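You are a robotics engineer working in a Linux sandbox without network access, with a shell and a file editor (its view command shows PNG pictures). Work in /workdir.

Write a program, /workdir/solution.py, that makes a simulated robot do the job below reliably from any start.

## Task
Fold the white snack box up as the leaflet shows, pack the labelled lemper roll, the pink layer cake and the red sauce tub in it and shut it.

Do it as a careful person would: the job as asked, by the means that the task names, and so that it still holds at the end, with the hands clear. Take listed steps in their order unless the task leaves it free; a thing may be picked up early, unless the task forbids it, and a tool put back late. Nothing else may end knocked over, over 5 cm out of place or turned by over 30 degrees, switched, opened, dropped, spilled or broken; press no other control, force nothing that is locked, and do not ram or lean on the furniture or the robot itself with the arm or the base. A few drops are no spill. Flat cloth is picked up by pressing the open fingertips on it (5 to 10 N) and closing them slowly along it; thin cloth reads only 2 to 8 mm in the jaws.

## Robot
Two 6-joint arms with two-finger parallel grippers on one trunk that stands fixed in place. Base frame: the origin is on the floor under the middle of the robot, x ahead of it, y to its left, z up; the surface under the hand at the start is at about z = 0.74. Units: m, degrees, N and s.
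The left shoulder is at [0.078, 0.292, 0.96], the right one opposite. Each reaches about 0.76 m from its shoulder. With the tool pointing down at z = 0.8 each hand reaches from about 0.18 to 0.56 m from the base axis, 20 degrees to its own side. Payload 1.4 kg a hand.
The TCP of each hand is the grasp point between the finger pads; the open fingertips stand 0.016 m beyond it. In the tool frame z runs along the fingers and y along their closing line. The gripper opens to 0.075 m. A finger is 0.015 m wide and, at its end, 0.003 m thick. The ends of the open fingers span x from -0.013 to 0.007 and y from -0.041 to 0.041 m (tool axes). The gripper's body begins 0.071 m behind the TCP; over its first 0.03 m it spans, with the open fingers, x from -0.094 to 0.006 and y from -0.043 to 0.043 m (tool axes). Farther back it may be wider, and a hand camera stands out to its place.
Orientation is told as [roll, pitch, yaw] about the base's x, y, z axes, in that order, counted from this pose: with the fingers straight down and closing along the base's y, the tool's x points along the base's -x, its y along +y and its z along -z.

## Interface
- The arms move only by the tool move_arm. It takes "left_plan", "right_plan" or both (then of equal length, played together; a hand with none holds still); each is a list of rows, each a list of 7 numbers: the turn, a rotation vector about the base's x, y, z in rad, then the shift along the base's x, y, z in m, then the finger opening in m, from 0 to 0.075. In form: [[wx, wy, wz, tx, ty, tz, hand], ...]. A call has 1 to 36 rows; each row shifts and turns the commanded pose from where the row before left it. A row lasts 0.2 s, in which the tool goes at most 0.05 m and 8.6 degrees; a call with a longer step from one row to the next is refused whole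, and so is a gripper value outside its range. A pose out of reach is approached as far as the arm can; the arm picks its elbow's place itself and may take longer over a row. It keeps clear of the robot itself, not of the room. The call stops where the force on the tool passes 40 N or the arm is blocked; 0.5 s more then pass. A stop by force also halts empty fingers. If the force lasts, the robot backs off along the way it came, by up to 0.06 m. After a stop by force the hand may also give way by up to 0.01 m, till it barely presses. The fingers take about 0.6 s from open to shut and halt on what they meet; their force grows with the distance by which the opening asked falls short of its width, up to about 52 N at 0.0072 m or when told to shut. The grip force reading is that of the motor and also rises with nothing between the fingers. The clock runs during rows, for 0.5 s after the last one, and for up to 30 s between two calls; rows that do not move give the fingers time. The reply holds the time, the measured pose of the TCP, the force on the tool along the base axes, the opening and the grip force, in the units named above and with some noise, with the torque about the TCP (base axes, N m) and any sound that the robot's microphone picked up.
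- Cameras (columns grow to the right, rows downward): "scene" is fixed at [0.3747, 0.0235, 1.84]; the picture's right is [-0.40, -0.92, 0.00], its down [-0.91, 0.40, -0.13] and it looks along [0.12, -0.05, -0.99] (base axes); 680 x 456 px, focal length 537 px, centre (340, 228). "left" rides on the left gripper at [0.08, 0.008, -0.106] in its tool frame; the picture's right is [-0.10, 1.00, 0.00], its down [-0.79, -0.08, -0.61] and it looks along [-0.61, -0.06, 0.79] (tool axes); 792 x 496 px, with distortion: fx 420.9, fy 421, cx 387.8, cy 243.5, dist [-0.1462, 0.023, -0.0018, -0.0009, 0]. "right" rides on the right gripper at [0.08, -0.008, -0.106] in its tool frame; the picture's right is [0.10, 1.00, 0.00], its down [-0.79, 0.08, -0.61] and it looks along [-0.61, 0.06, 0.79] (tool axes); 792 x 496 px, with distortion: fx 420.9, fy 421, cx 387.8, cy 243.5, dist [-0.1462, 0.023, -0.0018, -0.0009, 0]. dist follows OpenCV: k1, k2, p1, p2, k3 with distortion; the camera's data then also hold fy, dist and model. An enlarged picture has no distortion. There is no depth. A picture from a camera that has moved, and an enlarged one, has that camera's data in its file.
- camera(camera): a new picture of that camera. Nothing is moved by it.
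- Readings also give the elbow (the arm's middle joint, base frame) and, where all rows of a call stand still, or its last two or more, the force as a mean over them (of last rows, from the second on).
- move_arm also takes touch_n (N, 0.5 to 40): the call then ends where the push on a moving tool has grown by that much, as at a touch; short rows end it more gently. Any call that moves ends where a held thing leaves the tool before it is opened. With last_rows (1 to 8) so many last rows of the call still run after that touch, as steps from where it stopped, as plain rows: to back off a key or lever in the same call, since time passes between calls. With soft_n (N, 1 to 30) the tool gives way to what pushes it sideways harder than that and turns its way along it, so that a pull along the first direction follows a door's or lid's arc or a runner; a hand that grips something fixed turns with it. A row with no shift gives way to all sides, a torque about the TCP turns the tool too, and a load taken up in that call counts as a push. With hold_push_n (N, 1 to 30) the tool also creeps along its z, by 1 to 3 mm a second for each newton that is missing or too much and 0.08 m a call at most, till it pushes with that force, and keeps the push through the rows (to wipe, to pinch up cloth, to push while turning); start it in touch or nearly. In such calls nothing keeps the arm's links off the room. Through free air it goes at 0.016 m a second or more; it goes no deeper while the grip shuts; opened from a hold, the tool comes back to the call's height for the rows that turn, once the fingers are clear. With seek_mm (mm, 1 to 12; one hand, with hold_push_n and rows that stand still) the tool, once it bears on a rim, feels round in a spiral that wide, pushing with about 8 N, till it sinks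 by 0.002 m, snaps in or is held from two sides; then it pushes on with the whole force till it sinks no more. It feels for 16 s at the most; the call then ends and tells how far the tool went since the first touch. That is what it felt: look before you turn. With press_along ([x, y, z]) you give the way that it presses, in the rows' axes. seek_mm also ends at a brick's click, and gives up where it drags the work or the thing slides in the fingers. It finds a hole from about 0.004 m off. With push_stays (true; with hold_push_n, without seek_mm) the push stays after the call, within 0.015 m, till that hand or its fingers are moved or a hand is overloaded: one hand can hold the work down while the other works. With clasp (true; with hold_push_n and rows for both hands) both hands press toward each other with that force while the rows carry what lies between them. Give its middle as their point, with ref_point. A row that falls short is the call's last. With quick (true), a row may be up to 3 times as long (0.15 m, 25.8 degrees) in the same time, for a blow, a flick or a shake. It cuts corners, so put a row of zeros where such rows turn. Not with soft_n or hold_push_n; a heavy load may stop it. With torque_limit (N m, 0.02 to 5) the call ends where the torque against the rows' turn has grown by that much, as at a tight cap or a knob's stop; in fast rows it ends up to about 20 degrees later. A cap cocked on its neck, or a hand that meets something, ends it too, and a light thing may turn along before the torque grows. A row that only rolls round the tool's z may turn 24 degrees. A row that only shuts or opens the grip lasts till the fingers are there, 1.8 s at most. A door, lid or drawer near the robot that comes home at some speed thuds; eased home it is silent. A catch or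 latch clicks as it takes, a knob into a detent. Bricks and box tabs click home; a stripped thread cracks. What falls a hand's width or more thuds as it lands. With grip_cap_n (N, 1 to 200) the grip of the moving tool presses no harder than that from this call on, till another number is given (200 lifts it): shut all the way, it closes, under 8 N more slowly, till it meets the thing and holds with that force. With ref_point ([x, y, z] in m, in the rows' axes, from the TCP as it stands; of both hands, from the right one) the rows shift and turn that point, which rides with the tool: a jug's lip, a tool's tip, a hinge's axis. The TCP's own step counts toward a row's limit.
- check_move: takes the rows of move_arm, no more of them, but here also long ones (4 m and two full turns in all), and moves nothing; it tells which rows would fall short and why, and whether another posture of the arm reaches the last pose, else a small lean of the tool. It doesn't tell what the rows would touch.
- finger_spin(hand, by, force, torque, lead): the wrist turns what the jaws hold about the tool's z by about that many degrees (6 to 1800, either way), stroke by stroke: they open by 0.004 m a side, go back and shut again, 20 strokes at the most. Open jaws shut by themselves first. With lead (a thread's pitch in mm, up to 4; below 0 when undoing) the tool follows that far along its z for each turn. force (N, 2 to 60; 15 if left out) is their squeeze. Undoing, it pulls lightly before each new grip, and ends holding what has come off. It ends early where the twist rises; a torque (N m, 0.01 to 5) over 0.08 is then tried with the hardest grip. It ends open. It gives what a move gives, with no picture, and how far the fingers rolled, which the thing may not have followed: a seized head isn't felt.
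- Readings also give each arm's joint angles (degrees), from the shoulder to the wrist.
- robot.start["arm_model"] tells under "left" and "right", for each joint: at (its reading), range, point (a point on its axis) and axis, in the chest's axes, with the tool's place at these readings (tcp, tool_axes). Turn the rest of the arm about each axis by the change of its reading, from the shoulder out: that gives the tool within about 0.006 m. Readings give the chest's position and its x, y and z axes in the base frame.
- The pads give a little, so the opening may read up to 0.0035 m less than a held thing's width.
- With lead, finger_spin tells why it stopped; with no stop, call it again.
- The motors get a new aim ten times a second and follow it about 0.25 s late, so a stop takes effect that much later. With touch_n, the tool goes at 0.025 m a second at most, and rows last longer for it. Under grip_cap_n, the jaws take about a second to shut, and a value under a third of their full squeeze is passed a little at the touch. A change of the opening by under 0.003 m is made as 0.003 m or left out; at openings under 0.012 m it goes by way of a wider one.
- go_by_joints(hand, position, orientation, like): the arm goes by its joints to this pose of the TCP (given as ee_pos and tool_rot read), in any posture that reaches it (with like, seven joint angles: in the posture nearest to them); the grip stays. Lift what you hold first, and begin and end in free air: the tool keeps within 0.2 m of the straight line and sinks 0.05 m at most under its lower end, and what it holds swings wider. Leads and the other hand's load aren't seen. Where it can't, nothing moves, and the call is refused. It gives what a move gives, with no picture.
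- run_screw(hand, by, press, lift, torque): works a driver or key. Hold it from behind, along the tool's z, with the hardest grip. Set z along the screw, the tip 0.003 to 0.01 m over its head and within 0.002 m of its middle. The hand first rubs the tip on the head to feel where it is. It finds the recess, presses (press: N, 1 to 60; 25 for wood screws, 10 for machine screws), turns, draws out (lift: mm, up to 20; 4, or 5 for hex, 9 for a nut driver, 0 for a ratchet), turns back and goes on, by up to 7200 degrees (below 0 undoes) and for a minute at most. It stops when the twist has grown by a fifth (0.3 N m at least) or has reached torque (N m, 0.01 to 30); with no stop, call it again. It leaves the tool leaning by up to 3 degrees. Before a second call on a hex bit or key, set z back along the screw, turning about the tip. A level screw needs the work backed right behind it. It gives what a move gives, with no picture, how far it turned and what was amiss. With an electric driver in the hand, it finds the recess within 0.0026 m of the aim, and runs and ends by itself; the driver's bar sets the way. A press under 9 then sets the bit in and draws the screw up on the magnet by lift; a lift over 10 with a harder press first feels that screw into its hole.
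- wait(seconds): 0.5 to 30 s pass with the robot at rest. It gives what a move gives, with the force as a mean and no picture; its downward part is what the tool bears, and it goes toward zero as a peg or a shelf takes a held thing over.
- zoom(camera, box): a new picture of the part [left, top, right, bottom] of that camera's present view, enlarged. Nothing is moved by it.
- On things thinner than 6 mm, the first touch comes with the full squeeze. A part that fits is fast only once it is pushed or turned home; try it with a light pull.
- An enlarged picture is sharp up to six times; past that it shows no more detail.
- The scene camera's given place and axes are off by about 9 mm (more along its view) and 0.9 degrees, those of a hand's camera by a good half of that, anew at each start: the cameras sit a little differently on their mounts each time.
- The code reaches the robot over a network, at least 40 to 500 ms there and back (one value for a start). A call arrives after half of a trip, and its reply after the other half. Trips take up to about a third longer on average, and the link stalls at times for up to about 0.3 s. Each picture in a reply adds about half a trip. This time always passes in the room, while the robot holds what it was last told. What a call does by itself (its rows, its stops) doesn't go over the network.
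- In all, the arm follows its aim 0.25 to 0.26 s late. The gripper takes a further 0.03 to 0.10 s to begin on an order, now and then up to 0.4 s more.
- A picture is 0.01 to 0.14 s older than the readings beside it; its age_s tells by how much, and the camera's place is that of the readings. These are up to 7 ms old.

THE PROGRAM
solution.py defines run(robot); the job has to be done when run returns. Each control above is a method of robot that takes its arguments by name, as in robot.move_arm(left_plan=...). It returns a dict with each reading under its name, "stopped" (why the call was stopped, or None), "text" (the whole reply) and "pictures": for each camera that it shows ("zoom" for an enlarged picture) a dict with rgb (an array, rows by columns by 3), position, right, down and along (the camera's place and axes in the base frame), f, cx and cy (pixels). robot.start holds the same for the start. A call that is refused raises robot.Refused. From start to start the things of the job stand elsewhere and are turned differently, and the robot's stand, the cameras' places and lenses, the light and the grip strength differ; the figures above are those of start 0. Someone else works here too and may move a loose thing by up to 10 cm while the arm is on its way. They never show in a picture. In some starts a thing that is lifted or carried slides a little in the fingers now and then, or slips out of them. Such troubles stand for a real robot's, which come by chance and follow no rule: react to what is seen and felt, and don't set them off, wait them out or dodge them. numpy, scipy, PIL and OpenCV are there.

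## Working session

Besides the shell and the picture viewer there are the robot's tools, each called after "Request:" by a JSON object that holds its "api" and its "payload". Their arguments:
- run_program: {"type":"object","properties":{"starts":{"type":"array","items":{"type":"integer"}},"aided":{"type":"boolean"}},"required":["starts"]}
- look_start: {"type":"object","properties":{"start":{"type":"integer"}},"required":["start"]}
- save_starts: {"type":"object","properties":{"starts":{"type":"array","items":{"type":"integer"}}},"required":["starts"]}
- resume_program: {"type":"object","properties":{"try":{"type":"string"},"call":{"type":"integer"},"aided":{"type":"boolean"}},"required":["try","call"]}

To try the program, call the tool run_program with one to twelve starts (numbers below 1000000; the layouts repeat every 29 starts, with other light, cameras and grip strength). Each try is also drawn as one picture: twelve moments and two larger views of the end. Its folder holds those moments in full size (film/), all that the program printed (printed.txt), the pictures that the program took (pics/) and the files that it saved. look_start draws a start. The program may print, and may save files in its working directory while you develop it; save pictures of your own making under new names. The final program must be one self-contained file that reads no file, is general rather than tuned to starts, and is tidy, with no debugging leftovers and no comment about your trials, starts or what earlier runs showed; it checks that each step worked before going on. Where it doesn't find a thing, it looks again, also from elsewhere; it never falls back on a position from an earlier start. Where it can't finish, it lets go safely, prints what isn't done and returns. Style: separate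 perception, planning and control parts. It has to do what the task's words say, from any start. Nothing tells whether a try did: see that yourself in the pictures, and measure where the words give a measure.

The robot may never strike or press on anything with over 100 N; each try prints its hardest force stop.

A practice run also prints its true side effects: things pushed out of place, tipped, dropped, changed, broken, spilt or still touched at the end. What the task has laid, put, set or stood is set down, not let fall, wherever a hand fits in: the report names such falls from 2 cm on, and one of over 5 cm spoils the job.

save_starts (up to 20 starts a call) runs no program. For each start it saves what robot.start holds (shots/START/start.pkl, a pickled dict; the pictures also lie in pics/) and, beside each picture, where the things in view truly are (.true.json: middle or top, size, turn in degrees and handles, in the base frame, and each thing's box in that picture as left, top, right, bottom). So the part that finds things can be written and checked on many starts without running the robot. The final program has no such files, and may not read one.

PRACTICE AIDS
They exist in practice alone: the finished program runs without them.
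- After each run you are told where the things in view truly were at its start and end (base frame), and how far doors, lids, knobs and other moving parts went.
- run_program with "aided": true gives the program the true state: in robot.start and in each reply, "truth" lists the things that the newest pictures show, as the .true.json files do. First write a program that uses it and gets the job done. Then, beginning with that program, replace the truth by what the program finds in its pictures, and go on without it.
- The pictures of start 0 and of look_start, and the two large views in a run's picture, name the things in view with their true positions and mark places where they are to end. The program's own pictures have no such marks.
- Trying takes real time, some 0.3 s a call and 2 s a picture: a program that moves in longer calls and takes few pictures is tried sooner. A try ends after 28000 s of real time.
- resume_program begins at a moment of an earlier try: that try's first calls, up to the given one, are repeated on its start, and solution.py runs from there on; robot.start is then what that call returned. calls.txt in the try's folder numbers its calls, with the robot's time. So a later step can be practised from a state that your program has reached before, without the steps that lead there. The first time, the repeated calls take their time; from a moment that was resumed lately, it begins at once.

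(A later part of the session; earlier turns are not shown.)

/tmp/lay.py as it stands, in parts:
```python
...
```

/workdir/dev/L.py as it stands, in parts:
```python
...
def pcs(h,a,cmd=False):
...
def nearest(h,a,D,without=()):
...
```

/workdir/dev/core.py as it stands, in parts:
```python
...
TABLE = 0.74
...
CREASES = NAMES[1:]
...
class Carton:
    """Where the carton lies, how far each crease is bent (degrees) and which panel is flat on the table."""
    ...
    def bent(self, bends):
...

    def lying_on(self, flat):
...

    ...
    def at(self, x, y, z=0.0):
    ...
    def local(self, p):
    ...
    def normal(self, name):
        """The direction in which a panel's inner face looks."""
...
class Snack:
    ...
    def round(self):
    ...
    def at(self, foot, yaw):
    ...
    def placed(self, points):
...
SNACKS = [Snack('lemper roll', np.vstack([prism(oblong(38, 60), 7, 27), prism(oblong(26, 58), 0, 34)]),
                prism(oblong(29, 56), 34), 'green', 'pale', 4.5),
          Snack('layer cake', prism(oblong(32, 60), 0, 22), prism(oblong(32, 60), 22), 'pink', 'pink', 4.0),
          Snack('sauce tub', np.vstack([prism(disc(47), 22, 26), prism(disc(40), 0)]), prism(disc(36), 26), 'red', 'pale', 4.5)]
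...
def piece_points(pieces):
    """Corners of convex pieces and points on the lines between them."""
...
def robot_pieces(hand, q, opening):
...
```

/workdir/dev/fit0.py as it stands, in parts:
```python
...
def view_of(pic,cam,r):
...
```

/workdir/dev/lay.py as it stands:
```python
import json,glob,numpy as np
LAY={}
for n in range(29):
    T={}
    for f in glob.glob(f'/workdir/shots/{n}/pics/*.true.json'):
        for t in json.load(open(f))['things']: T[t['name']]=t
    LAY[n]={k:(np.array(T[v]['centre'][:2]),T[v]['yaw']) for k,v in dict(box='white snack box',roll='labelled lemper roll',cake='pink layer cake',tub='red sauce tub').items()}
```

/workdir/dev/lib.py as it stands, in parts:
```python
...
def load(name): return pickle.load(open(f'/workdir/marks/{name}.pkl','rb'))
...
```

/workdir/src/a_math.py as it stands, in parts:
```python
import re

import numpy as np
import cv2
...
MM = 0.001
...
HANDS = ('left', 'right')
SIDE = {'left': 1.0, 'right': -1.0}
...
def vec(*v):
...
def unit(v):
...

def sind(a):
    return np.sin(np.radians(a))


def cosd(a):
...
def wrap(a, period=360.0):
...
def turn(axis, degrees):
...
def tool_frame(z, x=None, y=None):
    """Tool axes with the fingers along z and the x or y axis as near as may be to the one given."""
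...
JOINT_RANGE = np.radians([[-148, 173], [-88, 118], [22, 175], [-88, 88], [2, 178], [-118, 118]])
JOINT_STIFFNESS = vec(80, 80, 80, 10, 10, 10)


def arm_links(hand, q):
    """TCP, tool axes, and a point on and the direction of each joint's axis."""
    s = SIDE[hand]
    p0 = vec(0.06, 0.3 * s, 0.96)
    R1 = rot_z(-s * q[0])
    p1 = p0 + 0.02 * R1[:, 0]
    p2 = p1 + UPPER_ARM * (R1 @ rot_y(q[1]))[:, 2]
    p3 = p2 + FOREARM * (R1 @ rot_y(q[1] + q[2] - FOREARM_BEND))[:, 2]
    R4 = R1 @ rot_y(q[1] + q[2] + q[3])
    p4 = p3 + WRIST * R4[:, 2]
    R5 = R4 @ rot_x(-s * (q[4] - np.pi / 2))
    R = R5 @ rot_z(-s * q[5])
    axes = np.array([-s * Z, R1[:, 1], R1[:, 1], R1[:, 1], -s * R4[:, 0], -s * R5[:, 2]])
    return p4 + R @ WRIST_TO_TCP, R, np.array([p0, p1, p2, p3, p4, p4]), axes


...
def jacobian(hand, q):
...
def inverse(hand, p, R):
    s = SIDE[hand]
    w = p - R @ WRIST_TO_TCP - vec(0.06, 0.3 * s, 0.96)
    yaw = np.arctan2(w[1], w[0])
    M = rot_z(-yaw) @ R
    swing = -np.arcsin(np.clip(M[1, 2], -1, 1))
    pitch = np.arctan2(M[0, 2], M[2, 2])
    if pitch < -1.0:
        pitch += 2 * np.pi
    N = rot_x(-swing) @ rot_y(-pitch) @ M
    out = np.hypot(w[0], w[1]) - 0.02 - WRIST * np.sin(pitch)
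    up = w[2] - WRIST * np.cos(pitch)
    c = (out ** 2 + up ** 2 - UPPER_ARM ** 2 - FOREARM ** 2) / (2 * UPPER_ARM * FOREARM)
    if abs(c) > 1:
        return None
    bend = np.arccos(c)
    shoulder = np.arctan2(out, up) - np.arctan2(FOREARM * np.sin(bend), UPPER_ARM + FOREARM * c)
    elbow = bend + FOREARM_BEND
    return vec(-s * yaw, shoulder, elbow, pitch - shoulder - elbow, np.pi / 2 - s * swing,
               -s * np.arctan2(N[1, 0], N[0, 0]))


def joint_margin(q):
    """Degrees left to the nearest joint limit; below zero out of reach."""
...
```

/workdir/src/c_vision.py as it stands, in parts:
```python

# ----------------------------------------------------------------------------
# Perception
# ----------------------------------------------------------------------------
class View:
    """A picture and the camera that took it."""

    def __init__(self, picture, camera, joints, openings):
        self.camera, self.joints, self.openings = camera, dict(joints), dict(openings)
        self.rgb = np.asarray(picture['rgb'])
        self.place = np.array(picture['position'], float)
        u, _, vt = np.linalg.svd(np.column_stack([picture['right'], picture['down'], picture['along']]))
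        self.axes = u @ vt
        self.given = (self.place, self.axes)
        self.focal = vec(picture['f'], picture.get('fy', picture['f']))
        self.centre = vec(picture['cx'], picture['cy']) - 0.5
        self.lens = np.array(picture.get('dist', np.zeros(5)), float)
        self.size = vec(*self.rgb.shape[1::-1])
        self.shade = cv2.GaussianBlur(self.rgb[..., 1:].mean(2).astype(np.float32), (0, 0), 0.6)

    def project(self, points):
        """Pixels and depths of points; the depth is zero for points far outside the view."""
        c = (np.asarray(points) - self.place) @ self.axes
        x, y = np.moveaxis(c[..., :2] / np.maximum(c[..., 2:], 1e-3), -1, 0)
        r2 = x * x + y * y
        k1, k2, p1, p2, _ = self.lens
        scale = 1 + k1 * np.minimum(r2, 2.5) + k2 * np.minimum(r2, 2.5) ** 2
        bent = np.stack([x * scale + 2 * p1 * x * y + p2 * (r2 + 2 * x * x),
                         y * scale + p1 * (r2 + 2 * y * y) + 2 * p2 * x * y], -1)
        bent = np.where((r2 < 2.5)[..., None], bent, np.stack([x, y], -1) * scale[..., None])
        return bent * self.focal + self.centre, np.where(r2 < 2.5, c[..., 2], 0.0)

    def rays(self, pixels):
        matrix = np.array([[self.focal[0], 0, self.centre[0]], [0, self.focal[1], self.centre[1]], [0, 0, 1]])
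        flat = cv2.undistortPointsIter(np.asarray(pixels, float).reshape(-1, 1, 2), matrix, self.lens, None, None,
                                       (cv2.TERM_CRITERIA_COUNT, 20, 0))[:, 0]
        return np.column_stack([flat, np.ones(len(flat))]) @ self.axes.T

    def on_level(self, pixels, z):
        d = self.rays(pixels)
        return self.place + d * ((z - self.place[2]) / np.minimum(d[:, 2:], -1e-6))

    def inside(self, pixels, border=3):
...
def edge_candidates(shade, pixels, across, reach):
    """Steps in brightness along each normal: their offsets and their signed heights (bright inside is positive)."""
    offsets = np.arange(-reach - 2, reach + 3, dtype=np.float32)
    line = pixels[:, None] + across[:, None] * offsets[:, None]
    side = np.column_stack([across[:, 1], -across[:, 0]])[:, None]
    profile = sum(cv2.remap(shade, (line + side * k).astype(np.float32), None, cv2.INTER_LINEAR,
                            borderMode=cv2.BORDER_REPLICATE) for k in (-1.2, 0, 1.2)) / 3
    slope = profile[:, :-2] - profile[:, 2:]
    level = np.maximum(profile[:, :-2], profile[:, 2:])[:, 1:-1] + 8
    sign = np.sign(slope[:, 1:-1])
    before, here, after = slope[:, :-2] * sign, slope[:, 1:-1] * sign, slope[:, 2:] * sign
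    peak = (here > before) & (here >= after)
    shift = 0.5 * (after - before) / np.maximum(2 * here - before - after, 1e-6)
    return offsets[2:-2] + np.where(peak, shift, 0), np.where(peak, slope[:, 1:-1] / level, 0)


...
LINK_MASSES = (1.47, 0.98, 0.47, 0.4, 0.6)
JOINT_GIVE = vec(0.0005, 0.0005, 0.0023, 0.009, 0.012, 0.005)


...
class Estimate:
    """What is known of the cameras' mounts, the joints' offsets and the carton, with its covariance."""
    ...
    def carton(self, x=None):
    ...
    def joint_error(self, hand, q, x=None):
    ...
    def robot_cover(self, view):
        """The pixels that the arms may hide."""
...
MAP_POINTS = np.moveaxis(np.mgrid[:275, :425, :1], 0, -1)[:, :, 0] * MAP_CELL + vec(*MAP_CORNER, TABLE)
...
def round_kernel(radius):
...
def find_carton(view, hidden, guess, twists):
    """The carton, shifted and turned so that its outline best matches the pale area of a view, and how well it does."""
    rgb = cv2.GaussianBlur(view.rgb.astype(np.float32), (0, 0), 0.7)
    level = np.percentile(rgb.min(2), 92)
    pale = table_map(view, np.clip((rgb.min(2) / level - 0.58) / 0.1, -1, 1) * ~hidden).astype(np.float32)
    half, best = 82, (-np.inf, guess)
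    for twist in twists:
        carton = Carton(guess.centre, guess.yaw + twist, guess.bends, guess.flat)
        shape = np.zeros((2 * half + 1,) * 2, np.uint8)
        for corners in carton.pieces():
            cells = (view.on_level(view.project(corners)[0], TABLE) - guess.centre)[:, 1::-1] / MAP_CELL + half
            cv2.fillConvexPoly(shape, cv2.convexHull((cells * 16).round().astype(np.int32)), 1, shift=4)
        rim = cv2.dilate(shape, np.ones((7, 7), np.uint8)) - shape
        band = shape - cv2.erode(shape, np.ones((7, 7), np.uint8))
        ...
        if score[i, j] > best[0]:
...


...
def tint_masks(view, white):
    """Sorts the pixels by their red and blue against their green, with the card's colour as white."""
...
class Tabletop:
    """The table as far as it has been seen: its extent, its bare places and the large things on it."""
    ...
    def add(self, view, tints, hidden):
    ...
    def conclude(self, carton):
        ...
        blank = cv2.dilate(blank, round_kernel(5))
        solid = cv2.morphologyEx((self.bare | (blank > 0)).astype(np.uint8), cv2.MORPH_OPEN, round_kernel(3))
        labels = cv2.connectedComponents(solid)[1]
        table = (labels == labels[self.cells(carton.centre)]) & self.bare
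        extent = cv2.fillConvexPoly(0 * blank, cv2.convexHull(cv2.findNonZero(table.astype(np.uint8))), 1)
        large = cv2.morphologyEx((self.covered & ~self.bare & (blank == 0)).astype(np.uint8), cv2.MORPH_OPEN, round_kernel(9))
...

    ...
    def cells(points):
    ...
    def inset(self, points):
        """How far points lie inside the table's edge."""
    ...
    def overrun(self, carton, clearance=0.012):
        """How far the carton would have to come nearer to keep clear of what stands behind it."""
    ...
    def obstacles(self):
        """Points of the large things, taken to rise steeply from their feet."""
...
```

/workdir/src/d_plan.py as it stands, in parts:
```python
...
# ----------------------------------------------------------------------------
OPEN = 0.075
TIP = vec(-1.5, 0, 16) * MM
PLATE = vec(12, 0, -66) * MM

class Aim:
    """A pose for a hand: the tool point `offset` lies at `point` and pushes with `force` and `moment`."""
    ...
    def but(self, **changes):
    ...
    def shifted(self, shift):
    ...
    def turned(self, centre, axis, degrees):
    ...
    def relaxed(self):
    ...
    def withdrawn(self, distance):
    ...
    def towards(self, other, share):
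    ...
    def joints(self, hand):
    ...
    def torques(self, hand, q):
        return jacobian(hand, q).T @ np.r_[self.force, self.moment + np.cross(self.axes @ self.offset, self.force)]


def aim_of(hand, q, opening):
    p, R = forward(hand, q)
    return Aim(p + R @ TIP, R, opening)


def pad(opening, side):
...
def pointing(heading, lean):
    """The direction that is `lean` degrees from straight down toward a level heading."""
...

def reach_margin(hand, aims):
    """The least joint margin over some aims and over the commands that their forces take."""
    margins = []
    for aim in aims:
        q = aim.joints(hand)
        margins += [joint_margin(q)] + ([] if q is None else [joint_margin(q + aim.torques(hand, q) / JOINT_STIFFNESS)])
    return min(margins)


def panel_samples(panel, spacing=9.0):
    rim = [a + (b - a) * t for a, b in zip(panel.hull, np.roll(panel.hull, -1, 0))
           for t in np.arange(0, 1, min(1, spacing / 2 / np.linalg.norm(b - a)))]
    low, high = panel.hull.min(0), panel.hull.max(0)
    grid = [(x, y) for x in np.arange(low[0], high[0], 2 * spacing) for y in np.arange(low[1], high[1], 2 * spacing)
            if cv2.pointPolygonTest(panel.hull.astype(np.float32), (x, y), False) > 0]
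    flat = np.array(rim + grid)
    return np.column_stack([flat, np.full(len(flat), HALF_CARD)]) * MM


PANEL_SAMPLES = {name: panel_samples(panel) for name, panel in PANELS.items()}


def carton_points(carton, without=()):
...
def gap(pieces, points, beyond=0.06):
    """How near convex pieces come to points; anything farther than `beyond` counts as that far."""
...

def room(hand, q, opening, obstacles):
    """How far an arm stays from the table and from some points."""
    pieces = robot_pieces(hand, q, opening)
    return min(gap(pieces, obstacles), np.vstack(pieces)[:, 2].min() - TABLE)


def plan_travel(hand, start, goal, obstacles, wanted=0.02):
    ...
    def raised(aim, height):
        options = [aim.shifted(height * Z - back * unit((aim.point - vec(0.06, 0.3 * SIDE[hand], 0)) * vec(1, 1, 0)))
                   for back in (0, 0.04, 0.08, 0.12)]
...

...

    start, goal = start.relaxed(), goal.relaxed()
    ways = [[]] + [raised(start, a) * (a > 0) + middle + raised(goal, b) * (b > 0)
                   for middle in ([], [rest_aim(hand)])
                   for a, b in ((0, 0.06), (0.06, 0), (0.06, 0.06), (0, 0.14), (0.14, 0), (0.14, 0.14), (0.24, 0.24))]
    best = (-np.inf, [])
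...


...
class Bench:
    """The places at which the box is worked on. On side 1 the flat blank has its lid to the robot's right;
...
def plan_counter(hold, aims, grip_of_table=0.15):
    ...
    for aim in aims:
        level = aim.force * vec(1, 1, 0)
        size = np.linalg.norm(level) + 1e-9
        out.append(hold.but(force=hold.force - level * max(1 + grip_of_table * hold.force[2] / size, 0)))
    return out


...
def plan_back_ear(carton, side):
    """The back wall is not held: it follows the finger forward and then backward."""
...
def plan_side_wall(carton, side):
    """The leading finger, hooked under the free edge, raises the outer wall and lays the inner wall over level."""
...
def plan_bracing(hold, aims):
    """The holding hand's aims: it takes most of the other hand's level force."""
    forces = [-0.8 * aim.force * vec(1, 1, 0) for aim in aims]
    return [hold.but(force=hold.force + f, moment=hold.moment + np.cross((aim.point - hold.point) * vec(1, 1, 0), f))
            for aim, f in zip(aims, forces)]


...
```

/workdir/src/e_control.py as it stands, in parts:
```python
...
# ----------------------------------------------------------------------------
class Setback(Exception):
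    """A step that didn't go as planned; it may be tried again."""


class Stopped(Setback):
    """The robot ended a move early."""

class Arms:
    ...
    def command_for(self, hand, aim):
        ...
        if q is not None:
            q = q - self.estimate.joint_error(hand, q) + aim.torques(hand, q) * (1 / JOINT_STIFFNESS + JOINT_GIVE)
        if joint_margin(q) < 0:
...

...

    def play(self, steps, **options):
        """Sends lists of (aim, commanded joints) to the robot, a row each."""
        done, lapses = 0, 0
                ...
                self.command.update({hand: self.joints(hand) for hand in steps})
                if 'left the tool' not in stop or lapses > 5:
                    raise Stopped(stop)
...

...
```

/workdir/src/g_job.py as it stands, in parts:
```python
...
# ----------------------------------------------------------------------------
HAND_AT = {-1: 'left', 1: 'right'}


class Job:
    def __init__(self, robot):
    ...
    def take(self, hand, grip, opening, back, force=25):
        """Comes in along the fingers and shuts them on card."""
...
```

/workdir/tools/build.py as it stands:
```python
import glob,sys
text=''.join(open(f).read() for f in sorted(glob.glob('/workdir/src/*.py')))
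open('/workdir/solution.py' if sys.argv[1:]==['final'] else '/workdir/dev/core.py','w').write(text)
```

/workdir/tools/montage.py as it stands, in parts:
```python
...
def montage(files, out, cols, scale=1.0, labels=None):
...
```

View /workdir/view/a.png

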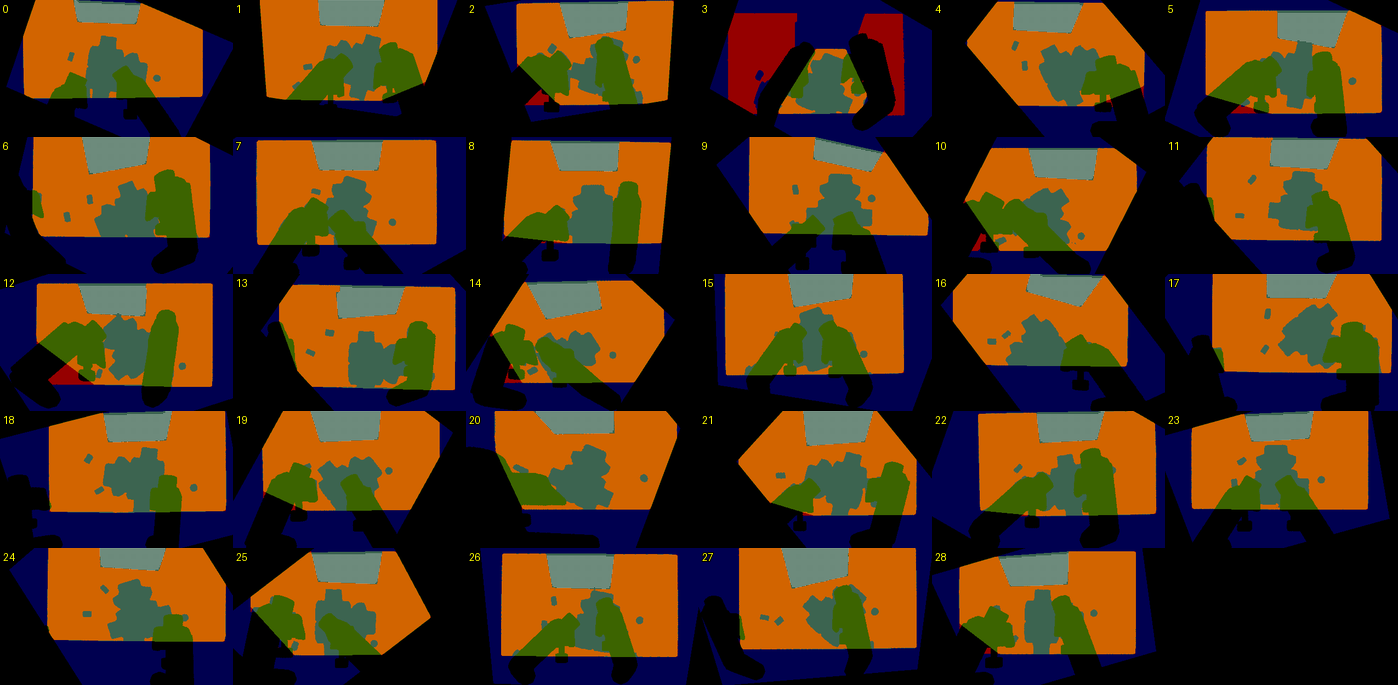

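```bash
cd /workdir; python3 - <<'E'
s=open('src/a_math.py').read()
s=s.replace('''JOINT_STIFFNESS = vec(80, 80, 80, 10, 10, 10)
''','''JOINT_STIFFNESS = vec(80, 80, 80, 10, 10, 10)
JOINT_GIVE = vec(0.0005, 0.0005, 0.0023, 0.009, 0.012, 0.005)
SHOULDER = {hand: vec(0.06, 0.3 * SIDE[hand], 0.96) for hand in HANDS}
''').replace("p0 = vec(0.06, 0.3 * s, 0.96)","p0 = SHOULDER[hand]").replace("- vec(0.06, 0.3 * s, 0.96)","- SHOULDER[hand]")
s=s.replace('''def sind(a):''','''def level(v):
    return v * vec(1, 1, 0)


def bearing(v):
    return np.degrees(np.arctan2(v[1], v[0]))


def sind(a):''')
open('src/a_math.py','w').write(s)
s=open('src/c_vision.py').read()
s=s.replace("JOINT_GIVE = vec(0.0005, 0.0005, 0.0023, 0.009, 0.012, 0.005)\n","")
s=s.replace('''    level = np.maximum(profile[:, :-2], profile[:, 2:])[:, 1:-1] + 8''','''    bright = np.maximum(profile[:, :-2], profile[:, 2:])[:, 1:-1] + 8''').replace("slope[:, 1:-1] / level","slope[:, 1:-1] / bright")
s=s.replace("    level = np.percentile(rgb.min(2), 92)\n","    white = np.percentile(rgb.min(2), 92)\n").replace("rgb.min(2) / level","rgb.min(2) / white")
s=s.replace('''        solid = cv2.morphologyEx((self.bare | (blank > 0)).astype(np.uint8), cv2.MORPH_OPEN, round_kernel(3))
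        labels = cv2.connectedComponents(solid)[1]
        table = (labels == labels[self.cells(carton.centre)]) & self.bare
''','''        solid = cv2.morphologyEx(self.bare.astype(np.uint8), cv2.MORPH_OPEN, round_kernel(4)) > 0
        labels = cv2.connectedComponents((cv2.dilate(solid.astype(np.uint8), round_kernel(8)) | blank))[1]
        table = (labels == labels[self.cells(carton.centre)]) & solid
''')
open('src/c_vision.py','w').write(s)
s=open('src/d_plan.py').read()
s=s.replace('''def reach_margin(hand, aims):
    """The least joint margin over some aims and over the commands that their forces take."""
    margins = []
    for aim in aims:
        q = aim.joints(hand)
        margins += [joint_margin(q)] + ([] if q is None else [joint_margin(q + aim.torques(hand, q) / JOINT_STIFFNESS)])
    return min(margins)
''','''def reach_margin(hand, aims):
    """The least joint margin over some aims and over the commands that their forces take."""
    margins = []
    for aim in aims:
        q = aim.joints(hand)
        margins += [joint_margin(q)] + ([] if q is None else [joint_margin(aim.command(hand, q))])
    return min(margins)


def trunk_margin(hand, q, opening):
    """How far the hand and wrist stay ahead of the space that the robot keeps for its own trunk."""
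    corners = np.vstack(robot_pieces(hand, q, opening)[:-2])
    return np.min(corners[corners[:, 2] < 1.03, 0], initial=1.0) - 0.18


def feasible(hand, aims, obstacles=None, clearance=0.004):
    if reach_margin(hand, aims) < 5:
        return False
    poses = [(aim, aim.joints(hand)) for aim in aims]
    return (all(trunk_margin(hand, aim.command(hand, q), aim.opening) > 0 for aim, q in poses) and
            (obstacles is None or all(room(hand, q, aim.opening, obstacles, clearance) >= clearance for aim, q in poses)))
''')
s=s.replace('''        return jacobian(hand, q).T @ np.r_[self.force, self.moment + np.cross(self.axes @ self.offset, self.force)]
''','''        return jacobian(hand, q).T @ np.r_[self.force, self.moment + np.cross(self.axes @ self.offset, self.force)]

    def command(self, hand, q):
        """The joint angles to ask for, so that the soft joints stand at q and give the force."""
        if not (self.force.any() or self.moment.any()):
            return q
        return q + self.torques(hand, q) * (1 / JOINT_STIFFNESS + JOINT_GIVE)
''')
s=s.replace('''def room(hand, q, opening, obstacles):
    """How far an arm stays from the table and from some points."""
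    pieces = robot_pieces(hand, q, opening)
    return min(gap(pieces, obstacles), np.vstack(pieces)[:, 2].min() - TABLE)
''','''def room(hand, q, opening, obstacles, beyond=0.06):
    """How far an arm stays from the table and from some points."""
    pieces = robot_pieces(hand, q, opening)
    return min(gap(pieces, obstacles, beyond), np.vstack(pieces)[:, 2].min() - TABLE)


def outward(hand, point):
    return unit(level(point - SHOULDER[hand]))
''')
s=s.replace("back * unit((aim.point - vec(0.06, 0.3 * SIDE[hand], 0)) * vec(1, 1, 0)))","back * outward(hand, aim.point))")
s=s.replace('''    start, goal = start.relaxed(), goal.relaxed()
    ways =''','''    start, goal = start.relaxed(), goal.relaxed()
    if reach_margin(hand, [start, goal]) < 0:
        raise Setback('a pose is out of reach of the %s hand' % hand)
    ways =''')
s=s.replace('''OPEN = 0.075
''','''class Setback(Exception):
    """A step that didn't go as planned; it may be tried again."""


OPEN = 0.075
''')
s=s.replace('''        level = aim.force * vec(1, 1, 0)
        size = np.linalg.norm(level) + 1e-9
        out.append(hold.but(force=hold.force - level * max(1 + grip_of_table * hold.force[2] / size, 0)))''','''        size = np.linalg.norm(level(aim.force)) + 1e-9
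        out.append(hold.but(force=hold.force - level(aim.force) * max(1 + grip_of_table * hold.force[2] / size, 0)))''')
s=s.replace("forces = [-0.8 * aim.force * vec(1, 1, 0) for aim in aims]","forces = [-0.8 * level(aim.force) for aim in aims]").replace("np.cross((aim.point - hold.point) * vec(1, 1, 0), f)","np.cross(level(aim.point - hold.point), f)")
s=s.replace('''# ----------------------------------------------------------------------------
# Planning: strokes that fold the card''','''def plan_survey(hand, carton):
    """Poses from which a hand's camera sees the flat blank, as unlike each other as may be."""
    s = SIDE[hand]
    middle = vec(np.clip(carton.centre[0], 0.40, 0.46), s * np.clip(s * carton.centre[1], -0.08, 0.2), TABLE)
    aims = [Aim(middle + vec(dx, dy * s, z), tool_frame(pointing(heading, lean), x=turn(Z, roll * s) @ -X), OPEN)
            for dx, dy, z, heading, lean, roll in ((-0.07, 0.04, 0.12, X, 0, 0), (-0.02, 0.10, 0.09, -s * Y, 20, -60),
                                                   (-0.02, 0.02, 0.07, X, 25, 20), (-0.04, -0.02, 0.08, -s * Y, 15, -10),
                                                   (0.0, 0.12, 0.10, -s * Y, 5, -100))]
    return [aim for aim in aims if feasible(hand, [aim])]


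# ----------------------------------------------------------------------------
# Planning: strokes that fold the card''')
s+='''

# ----------------------------------------------------------------------------
# Planning: sliding the flat blank
# ----------------------------------------------------------------------------
SLIDE_SPOTS = [(sx * x, y) for sx in (1, -1) for x, y in ((60, -102), (60, -35), (60, 35), (60, 95), (62, 152), (62, 218), (45, 275),
                                                          (130, -35), (130, 35), (205, -30), (205, 30), (114, 195))]


def plan_slide_way(carton, goal, tabletop):
    """The places through which the blank goes to its goal, clear of what stands behind it."""
    count = int(max(abs(wrap(goal.yaw - carton.yaw)) / 8, np.linalg.norm(goal.centre - carton.centre) / 0.03)) + 1
    way = [carton.towards(goal, k / count) for k in range(1, count + 1)]
    return [carton] + [Carton(c.centre - tabletop.overrun(c) * X, c.yaw) for c in way]


def pressing_aims(hand, way, spot):
    """Shut fingertips press on a spot of the blank and pull it along against the table's friction."""
    points, aims = [carton.at(*spot, 3) for carton in way], []
    for before, point in zip(points[:1] + points, points):
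        out = outward(hand, point)
        lean = np.interp((point - SHOULDER[hand]) @ out, (0.25, 0.42, 0.62), (-12, 0, 35))
        pull = (point - before) / max(np.linalg.norm(point - before), 0.005)
        aims.append(Aim(point, tool_frame(pointing(out, lean), x=-out), 0.0, force=1.3 * pull - 6 * Z))
    return aims


def plan_slide(way, tabletop):
    """Both hands' aims for the longest stroke along the way; they must be far apart to turn the blank."""
    options = {hand: [] for hand in HANDS}
    for hand in HANDS:
        for spot in SLIDE_SPOTS:
            aims = pressing_aims(hand, way, spot)
            good = [tabletop.inset(a.point) > 0.02 and feasible(hand, [a, a.withdrawn(0.03)]) for a in aims]
            options[hand].append(aims[:(good + [False]).index(False)])
    pairs = []
    for left in options['left']:
        for right in options['right']:
            spans = [a.point - b.point for a, b in zip(left, right)]
            count = ([np.linalg.norm(span) > 0.2 and span[1] > 0.14 for span in spans] + [False]).index(False)
            if count > 1:
                pairs.append((count, min(min(span[1] for span in spans[:count]), 0.3), left[:count], right[:count]))
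    for _, _, left, right in sorted(pairs, key=lambda pair: pair[:2], reverse=True):
        if all(gap(robot_pieces('left', a.joints('left'), 0), piece_points(robot_pieces('right', b.joints('right'), 0))) > 0.04
               for a, b in zip(left, right)):
            return {'left': left, 'right': right}
    raise Setback('the hands cannot both get at the blank')


def swept_points(carton, bench, tabletop):
    """Where the box and the hands will come near the table while it is brought to the bench and folded."""
    walls = {'front': 90, 'back': 60}
    legs = ((bench.flat.lying_on('back').bent({'back': 45}), bench.tipped.bent({'back': 60})),
            (bench.tipped.bent({'back': 60}), bench.tipped.bent({'back': 138})),
            (bench.level.bent(walls), bench.turned.bent(walls)), (bench.turned.bent(walls), bench.square.bent(walls)))
    states = plan_slide_way(carton, bench.flat, tabletop) + [a.towards(b, t) for a, b in legs for t in np.linspace(0, 1, 7)]
    points = [carton_points(state) for state in states]
    for side, hand in HAND_AT.items():
        under = plan_side_wall(bench.square.bent(walls), side)[0]
        for aim in plan_back_ear(bench.square.bent(walls), side)[:3] + [under, under.shifted(-0.035 * side * Y)]:
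            points.append(piece_points(robot_pieces(hand, aim.joints(hand), aim.opening)[:8]))
    points = np.vstack(points)
    return points[points[:, 2] < TABLE + 0.042]


# ----------------------------------------------------------------------------
# Planning: moving the snacks
# ----------------------------------------------------------------------------
GRASP = vec(-2, 0, 8) * MM
HOVER = 0.065
SLOTS = {'lemper roll': (-46, 4), 'layer cake': (3, 4), 'sauce tub': (49, -2)}


class Grip:
    """How a hand has a snack: its heading from the snack's length, its lean that way and its tilt across it."""

    def __init__(self, hand, heading, lean, tilt=0.0):
        self.hand, self.heading, self.lean, self.tilt = hand, heading, lean, tilt

    def width(self, snack):
        return snack.size[int(not snack.round and abs(sind(self.heading)) > 0.75)]

    def aim(self, snack, spare):
        """The aim on a snack, with the fingers `spare` wider than it."""
        ahead = turn(Z, snack.yaw + self.heading) @ Y
        axes = turn(ahead, self.tilt) @ tool_frame(pointing(ahead, self.lean), x=-ahead)
        height = 0.0165 + 0.02 * abs(sind(self.tilt))
        return Aim(snack.foot + height * Z, axes, float(np.clip(self.width(snack) + spare, 0, OPEN)), GRASP)

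    def approach(self, snack):
        aim = self.aim(snack, 0.036)
        return [aim.withdrawn(d) for d in (HOVER, HOVER / 2, 0)]

    def carry(self, stations):
        """Aims through places of the snack; the wrist turns the way that its range allows."""
        def roll(snack):
            return wrap(snack.yaw + self.heading + 90 - bearing(snack.foot - SHOULDER[self.hand]))

        aims = []
        for a, b in zip(stations, stations[1:]):
            count = 1 + int(max(np.linalg.norm(b.foot - a.foot) / 0.045, abs(roll(b) - roll(a)) / 25))
            for share in np.linspace(0, 1, count + 1)[1:]:
                foot = a.foot + share * (b.foot - a.foot)
                yaw = roll(a) + share * (roll(b) - roll(a)) + bearing(foot - SHOULDER[self.hand]) - 90 - self.heading
                aims.append((a.at(foot, yaw), self.aim(a.at(foot, yaw), 0)))
        return aims

    def can_carry(self, stations, obstacles):
        carried = self.carry(stations)
        return (feasible(self.hand, [aim for _, aim in carried], obstacles, 0.002) and
                all(gap([snack.placed(snack.body)], obstacles, 0.004) >= 0.004 for snack, _ in carried[:-1]))


def lifted(snack, height):
    return snack.at(vec(*snack.foot[:2], TABLE + height), snack.yaw)


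def hands_for(snack):
    return sorted(HANDS, key=lambda hand: np.linalg.norm(snack.foot - SHOULDER[hand]))


def packing_grips(snack, obstacles):
    """The grips on a snack that will also fit into the box."""
    grips = [Grip(hand, heading, lean) for hand in hands_for(snack) for lean in ((8, 18, 0) if snack.round else (28, 22, 34))
             for heading in range(0, 360, 30 if snack.round else 180)]
    grips.sort(key=lambda g: (hands_for(snack).index(g.hand),
                              snack.round and abs(wrap(snack.yaw + g.heading + 90 + 45 * SIDE[g.hand] - bearing(outward(g.hand, snack.foot))))))
    return (grip for grip in grips if feasible(grip.hand, grip.approach(snack), obstacles))


def plan_packing(snack, carton, obstacles):
    """A grip and the snack's stations: low to the box, up, over its wall and down into the snack's slot."""
    x, y = SLOTS[snack.name]
    for grip in packing_grips(snack, obstacles):
        side = -SIDE[grip.hand]
        yaw = carton.yaw - grip.heading + (90 * side if snack.round else 0)
        end = [snack.at(carton.at(x, y - 10 * (not snack.round) * (z > 3) * 2.2, z), yaw) for z in (80, 3)]
        for beside in (snack.at(carton.at(160 * side, -25), yaw), snack):
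            for height in (0.015, 0.048):
                stations = [snack, lifted(snack, height), lifted(beside, height), lifted(beside, 0.08)] + end
                if grip.can_carry(stations, obstacles):
                    return grip, stations
    return None


def any_grips(snack, obstacles):
    """All grips that reach a snack, the squarest first."""
    headings = ([(h, 0) for h in range(0, 360, 30)] if snack.round else
                [(h + d, abs(d) / 15 + 3 * (h % 180 > 0)) for h in (0, 90, 180, 270) for d in (0, 15, -15, 30, -30)])
    grips = [(cost + abs(tilt) / 15 + abs(lean - 15) / 25 + rank, Grip(hand, heading, lean, tilt))
             for rank, hand in enumerate(hands_for(snack)) for heading, cost in headings
             for lean in (-30, -15, 0, 15, 28, 38, 46) for tilt in (0, 12, -12)]
    return (grip for _, grip in sorted(grips, key=lambda pair: pair[0]) if feasible(grip.hand, grip.approach(snack), obstacles))


def crowding(feet, swept, others):
    """How far places fall short of leaving room for the work and for fingers between the snacks."""
    short = np.maximum(0.05 - cKDTree(swept[:, :2]).query(feet[..., :2])[0], 0)
    return short + sum(np.maximum(0.095 - np.linalg.norm(feet - other.foot, axis=-1), 0) for other in others)


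def plan_parking(snack, others, swept, tabletop, obstacles):
    """A grip and the stations that bring a snack to a free place, turned so that it can be packed from there."""
    feet = MAP_POINTS[::4, ::4].reshape(-1, 3)
    known = tabletop.bare[tabletop.cells(feet)] | (np.linalg.norm(feet - snack.foot, axis=1) < 0.06)
    feet = feet[known & (tabletop.inset(feet) > 0.04) & (cKDTree(obstacles).query(feet)[0] > 0.045)]
    for grip in islice(any_grips(snack, obstacles), 12):
        out = np.linalg.norm(level(feet - SHOULDER[grip.hand]), axis=1)
        cost = (20 * crowding(feet, swept, others) + 0.3 * np.linalg.norm(feet - snack.foot, axis=1) + 2 * np.maximum(abs(out - 0.42) - 0.12, 0)
                + 3 * np.maximum(0.07 - tabletop.inset(feet), 0) + 99 * (out > 0.61))
        for foot in feet[np.argsort(cost)[:40]]:
            for twist in (0, 30, -30, 60, -60):
                yaw = bearing(foot - SHOULDER[grip.hand]) + twist * SIDE[grip.hand] - 90
                for parked in (snack.at(foot, yaw + flip) for flip in ([-grip.heading] if snack.round else (0, 180))):
                    if feasible(grip.hand, grip.approach(parked), obstacles) and next(packing_grips(parked, obstacles), None):
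                        for height in (0.012, 0.045):
                            stations = [snack, lifted(snack, height), lifted(parked, height), parked]
                            if grip.can_carry(stations, obstacles):
                                return grip, stations
    return None
'''
s=s.replace("OPEN = 0.075\n","OPEN = 0.075\nHAND_AT = {-1: 'left', 1: 'right'}\n")
open('src/d_plan.py','w').write(s)
s=open('src/a_math.py').read(); s=s.replace("import re\n","import re\nfrom itertools import islice\n"); open('src/a_math.py','w').write(s)
s=open('src/e_control.py').read()
s=s.replace('''class Setback(Exception):
    """A step that didn't go as planned; it may be tried again."""


''','').replace("q = q - self.estimate.joint_error(hand, q) + aim.torques(hand, q) * (1 / JOINT_STIFFNESS + JOINT_GIVE)","q = aim.command(hand, q) - self.estimate.joint_error(hand, q)")
s=s.replace('''    def play(self, steps, **options):
        """Sends lists of (aim, commanded joints) to the robot, a row each."""''','''    def play(self, steps, holding=False, **options):
        """Sends lists of (aim, commanded joints) to the robot, a row each. Unless `holding`, card may leave the fingers."""''').replace("if 'left the tool' not in stop or lapses > 5:","if holding or 'left the tool' not in stop or lapses > 5:")
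open('src/e_control.py','w').write(s)
s=open('src/g_job.py').read(); s=s.replace("HAND_AT = {-1: 'left', 1: 'right'}\n\n\n",""); open('src/g_job.py','w').write(s)
E
cat > /tmp/p.py <<'E'
import sys; sys.path.insert(0,'/workdir/dev')
from L import *
from lay import LAY
ims=[]
def formed(C): 
    return C.bent({**{c:90 for c in CREASES if c not in('lid','flap',('wing',1),('wing',-1))},'front':88,'back':89})
for n in map(int,sys.argv[1:]) if sys.argv[1:] else range(29):
    r=pickle.load(open(f'/workdir/shots/{n}/start.pkl','rb')); E=Estimate(); t0=time.time()
    v=view_of(r['pictures']['scene'],'scene',r); hid=E.robot_cover(v); C0,sc=find_carton(v,hid,Carton((0.45,0),LAY[n]['box'][1]),[0]); C=Carton(*LAY[n]['box']); v.place=v.place+C.centre-C0.centre
    p=v.project(carton_points(C))[0]; p=p[v.inside(p)].round().astype(int); p=p[~hid[p[:,1],p[:,0]]]; white=np.median(v.rgb[p[:,1],p[:,0]],0)+4
    t=tint_masks(v,white); T=Tabletop(); T.add(v,t,hid)
    pts=cv2.findNonZero(cv2.morphologyEx(T.bare.astype(np.uint8),cv2.MORPH_OPEN,round_kernel(4))); x,y,w,h=cv2.boundingRect(pts); R=np.zeros_like(T.bare); R[y:y+h,x:x+w]=1; T.bare=T.bare|(R&~T.covered); T.conclude(C)
    S=[s.at((*LAY[n][k][0],TABLE),LAY[n][k][1]) for k,s in zip(('roll','cake','tub'),SNACKS)]
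    side=1 if cosd(C.yaw)<0 else -1; B=Bench(side,T.overrun(Bench(side,0).flat)); sw=swept_points(C,B,T); out='side %d back %.0f'%(side,450-B.flat.centre[0]*1e3)
    m=np.dstack([T.bare*90+(T.extent>0)*60,(T.extent>0)*100,T.covered*80]).astype(np.uint8); m[T.cells(sw)]=(200,200,120); m[T.cells(T.fixtures)]=255
    for i in range(3):
        others=S[:i]+S[i+1:]; obs=np.vstack([carton_points(C),T.obstacles()]+[o.points() for o in others]); m[T.cells(S[i].points())]=(255,0,0)
        if crowding(S[i].foot,sw,[])>0.008 or not next(packing_grips(S[i],obs),None):
            P=plan_parking(S[i],others,sw,T,obs)
            if P: g=P[0]; S[i]=P[1][-1]; out+=' | %d:%s h%d l%d t%d z%.0f crowd%.0f'%(i,g.hand[0],g.heading,g.lean,g.tilt,(P[1][1].foot[2]-TABLE)*1e3,crowding(S[i].foot,sw,others)*1e3); m[T.cells(S[i].points())]=(0,255,0)
            else: out+=' | %d:NONE'%i
    t1=time.time(); out+=' | slide'
    for k in range(5):
        try: A=plan_slide(plan_slide_way(C,B.flat,T),T)
        except Setback: out+=' FAIL'; break
        W=plan_slide_way(C,B.flat,T); out+=' %d/%d'%(len(A['left']),len(W)); C=W[len(A['left'])-1]
        if len(A['left'])==len(W): break
    t2=time.time(); F=formed(B.square); out+=' | pack'
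    for i in range(3):
        obs=np.vstack([carton_points(F,('base',)),T.obstacles()]+[o.points() for o in S[:i]+S[i+1:]]); P=plan_packing(S[i],F,obs)
        out+=' NONE' if not P else ' %s%d'%(P[0].hand[0],P[0].lean)+('' if P[1][2].foot[1]!=S[i].foot[1] else 'D')
        if P: S[i]=P[1][-1]
    print(n,out,'%.0f/%.0f/%.0fs'%(t1-t0,t2-t1,time.time()-t2),flush=True); ims.append(m[::-1,::-1][30:230,30:400].copy())
montage(ims,'/workdir/view/a.png',5,0.75)
E
rm view/a.png; python3 /tmp/p.py 28 3 21 24
```

```text
28 side 1 back 0 | 0:l h0 l15 t0 z12 crowd0 | 1:l h180 l15 t0 z12 crowd0 | 2:r h0 l15 t0 z12 crowd0 | slide 2/2 | pack l28 NONE NONE 0/0/4s
3 side 1 back 0 | 0:l h0 l15 t0 z12 crowd0 | 1:l h0 l-30 t0 z12 crowd0 | slide 10/10 | pack l28 l28 NONE 0/1/4s
21 side -1 back 0 | 0:l h0 l15 t0 z12 crowd0 | 1:l h0 l0 t0 z12 crowd0 | slide 11/11 | pack l28 NONE NONE 0/1/4s
24 side -1 back 0 | 0:l h0 l15 t0 z12 crowd0 | 1:l h285 l46 t0 z12 crowd0 | slide 9/11 3/3 | pack l28 l28 NONE 1/1/4s
```

```bash
cd /workdir; cat > /tmp/q.py <<'E'
import sys; sys.path.insert(0,'/workdir/dev')
from L import *
F=Bench(1,0).square.bent({**{c:90 for c in CREASES if c not in('lid','flap',('wing',1),('wing',-1))},'front':88,'back':89})
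S=[s.at(F.at(*SLOTS[s.name],3),F.yaw) for s in SNACKS]
N=['f']*4+['palm','body','stick','cam','motor','wrist','fore','upper']
def rep(i,h,lean,turnby,tilt=0,dy=0,z=3,spare=0.008):
    s=S[i].at(S[i].foot+F.axes@vec(0,dy,z-3)*MM,F.yaw+turnby); a=Grip(h,0,lean,tilt).aim(s,spare); m=reach_margin(h,[a])
    if m<0: return print(i,h,lean,turnby,'unreachable')
    print(i,h[0],lean,turnby,tilt,'z',z,'reach %.0f'%m,nearest(h,a,F,('base',)),'| others %.0f'%(1e3*min([0.06]+[gap(pcs(h,a),o.points()) for o in S[:i]])))
for z,dy in ((3,0),(40,-10),(80,-22)):
    rep(0,'left',28,0,0,dy,z); rep(1,'left',28,0,0,dy,z)
for z in (3,80):
  for lean,t,tilt in ((8,90,0),(18,90,0),(8,90,8),(8,90,-8),(18,90,-8),(15,70,0),(15,110,0),(25,30,0),(28,0,0)): rep(2,'right',lean,t,tilt,0,z)
E
python3 /tmp/q.py
```

```text
0 l 28 0 0 z 3 reach 71 2 ('inner', -1) f | others 60
1 l 28 0 0 z 3 reach 67 11 flap motor | others 1
0 l 28 0 0 z 40 reach 68 9 flap f | others 60
1 l 28 0 0 z 40 reach 61 13 flap f | others 13
0 l 28 0 0 z 80 reach 61 22 ('inner', -1) f | others 60
1 l 28 0 0 z 80 reach 55 30 flap palm | others 44
2 r 8 90 0 z 3 reach 44 -19 flap motor | others 15
2 r 18 90 0 z 3 reach 53 -22 flap motor | others 18
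2 r 8 90 8 z 3 reach 30 -25 flap motor | others 14
2 r 8 90 -8 z 3 reach 55 -1 flap motor | others 15
2 r 18 90 -8 z 3 reach 63 -2 flap motor | others 18
2 r 15 70 0 z 3 reach 55 -17 flap motor | others 8
2 r 15 110 0 z 3 reach 42 -20 flap motor | others 8
2 r 25 30 0 z 3 reach 70 -8 ('inner', 1) f | others -1
2 r 28 0 0 z 3 reach 71 -4 ('rim', 1) f | others -2
2 r 8 90 0 z 80 reach 30 1 flap motor | others 60
2 r 18 90 0 z 80 reach 40 7 flap motor | others 60
2 r 8 90 8 z 80 reach 17 -6 flap motor | others 60
2 r 8 90 -8 z 80 reach 41 16 flap motor | others 60
2 r 18 90 -8 z 80 reach 51 23 ('wing', 1) f | others 60
2 r 15 70 0 z 80 reach 42 -1 flap palm | others 60
2 r 15 110 0 z 80 reach 31 0 flap motor | others 60
2 r 25 30 0 z 80 reach 62 3 flap palm | others 60
2 r 28 0 0 z 80 reach 60 8 flap f | others 54
```

```bash
cd /workdir; cat > /tmp/q.py <<'E'
import sys; sys.path.insert(0,'/workdir/dev')
from L import *
import itertools
F=Bench(1,0).square.bent({**{c:90 for c in CREASES if c not in('lid','flap',('wing',1),('wing',-1))},'front':88,'back':89})
P=carton_points(F,('base',))
def ev(i,h,x,y,turnby,lean,tilt,others):
    g=Grip(h,0,lean,tilt); r=[]
    for z,dy in ((3,0),(40,-10)):
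        s=SNACKS[i].at(F.at(x,y+dy,z),F.yaw+turnby); a=g.aim(s,0.008 if z==3 else 0)
        if reach_margin(h,[a])<8: return -99,0
        p=pcs(h,a); r.append((gap(p,P,0.02)*1e3,min([0.02]+[gap(p,o,0.02) for o in others])*1e3))
    return tuple(np.min(r,0).round())
R=[(ev(0,'left',x,y,t,l,k,[])[0],x,y,t,l,k) for x in (-46,-50) for y in (4,) for t in (0,-10,10) for l in (24,28) for k in (0,-6,6)]
print(sorted(R)[::-1][:10])
roll=SNACKS[0].at(F.at(-50,4,3),F.yaw).points(); cake=SNACKS[1].at(F.at(2,4,3),F.yaw).points()
print([(l,y,ev(1,'left',2,y,0,l,0,[roll])) for l in (24,28,32) for y in (0,4)])
R=[(min(e:=ev(2,'right',49,y,t,l,k,[roll,cake])),int(e[1]),y,t,l,k) for y in (-10,-2,6) for t in (0,30,50,70,90,110) for l in (0,8,16,24) for k in (-16,-12,-6,0,6,12)]
print([tuple(map(int,r)) for r in sorted(R)[::-1][:16]])
E
python3 /tmp/q.py | sed 's/np.float64//g'
```

```text
[((9.0), -46, 4, 10, 28, 0), ((8.0), -46, 4, 0, 28, 6), ((6.0), -50, 4, 10, 28, 6), ((5.0), -46, 4, 10, 28, 6), ((5.0), -50, 4, 10, 28, 0), ((4.0), -46, 4, 10, 28, -6), ((4.0), -50, 4, 0, 28, 6), ((3.0), -46, 4, -10, 28, 6), ((3.0), -46, 4, -10, 24, 6), ((2.0), -46, 4, 0, 28, 0)]
[(24, 0, ((5.0), (4.0))), (24, 4, ((3.0), (4.0))), (28, 0, ((14.0), (4.0))), (28, 4, ((11.0), (3.0))), (32, 0, ((16.0), (4.0))), (32, 4, ((19.0), (3.0)))]
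[(8, 11, 6, 90, 0, -16), (6, 18, 6, 90, 16, -16), (6, 15, 6, 90, 8, -16), (5, 13, -2, 90, 0, -12), (5, 11, 6, 110, 0, -12), (4, 16, -2, 90, 8, -12), (4, 6, 6, 70, 8, -16), (3, 20, 6, 90, 24, -12), (3, 18, -2, 90, 16, -12), (3, 8, -2, 110, 0, -6), (2, 20, 6, 90, 24, -16), (2, 20, -2, 90, 24, -12), (2, 13, 6, 110, 8, -16), (2, 12, -2, 110, 8, -12), (2, 11, 6, 110, 8, -12), (2, 8, 6, 70, 24, -12)]
```

```bash
cd /workdir; cat > /tmp/q.py <<'E'
import sys; sys.path.insert(0,'/workdir/dev')
from L import *
F=Bench(1,0).square.bent({**{c:90 for c in CREASES if c not in('lid','flap',('wing',1),('wing',-1))},'front':88,'back':89})
P=carton_points(F,('base',)); rng=np.random.default_rng(int(sys.argv[1]))
def ev(v):
    out=[]; placed=[]
    for i,(x,y,t,l,k) in enumerate(v):
        h='left' if i<2 else 'right'; g=Grip(h,0,l,k); s=SNACKS[i].at(F.at(x,y,3),F.yaw+t); a=g.aim(s,0.007)
        if reach_margin(h,[a])<12: return [-99]
        p=pcs(h,a); out.append(gap(p,P,0.015)*1e3)
        for o in placed: out+= [gap(p[:2],o,0.015)*1e3, gap([s.placed(s.body)],o,0.015)*1e3]
        b=F.local(s.placed(s.body)); out.append(min(76-abs(b[:,0]).max(),52-b[:,1].max(),b[:,1].min()+40)+2); placed.append(s.points())
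    return np.array(out)
def cost(v):
    e=np.array(ev(v)); return np.exp(-e/2.5).sum()+0.0006*(v[:,4]**2).sum()+0.002*v[1,4]**2+0.001*(np.maximum(v[:,3]-30,0)**2).sum()
for init in ([[-48,4,10,28,0],[0,2,0,28,0],[50,0,-15,28,0]],[[-48,4,10,28,0],[2,2,5,28,0],[49,4,90,8,-12]],[[-48,4,10,28,0],[0,-4,10,28,0],[50,18,-40,30,0]])[int(sys.argv[1])::2]:
    v=np.array(init,float); c=cost(v)
    for it in range(2200):
        w=v+rng.normal(0,1,v.shape)*vec(2,3,5,2,2)*(rng.random(v.shape)<0.25)*rng.choice([0.5,1,2]); d=cost(w)
        if d<c: v,c=w,d
    print(round(c,2),v.round().astype(int).tolist(),ev(v).round().astype(int).tolist(),flush=True)
E
python3 /tmp/q.py 0 & python3 /tmp/q.py 1; wait
```

```text
0.45 [[-51, 0, 1, 26, 9], [1, 5, 10, 31, 1], [48, 5, 100, 7, -13]] [8, 8, 13, 7, 13, 15, 9, 15, 15, 14, 7, 7]
1.05 [[-50, 6, 7, 29, 4], [-1, 12, 0, 32, 5], [49, 1, -18, 28, -4]] [7, 5, 15, 4, 11, 12, 5, 15, 15, 3, 12, 5]
0.72 [[-50, 12, 0, 29, 9], [0, -1, 18, 29, 2], [48, 13, -21, 34, -2]] [7, 9, 10, 6, 9, 8, 6, 15, 15, 4, 11, 6]
```

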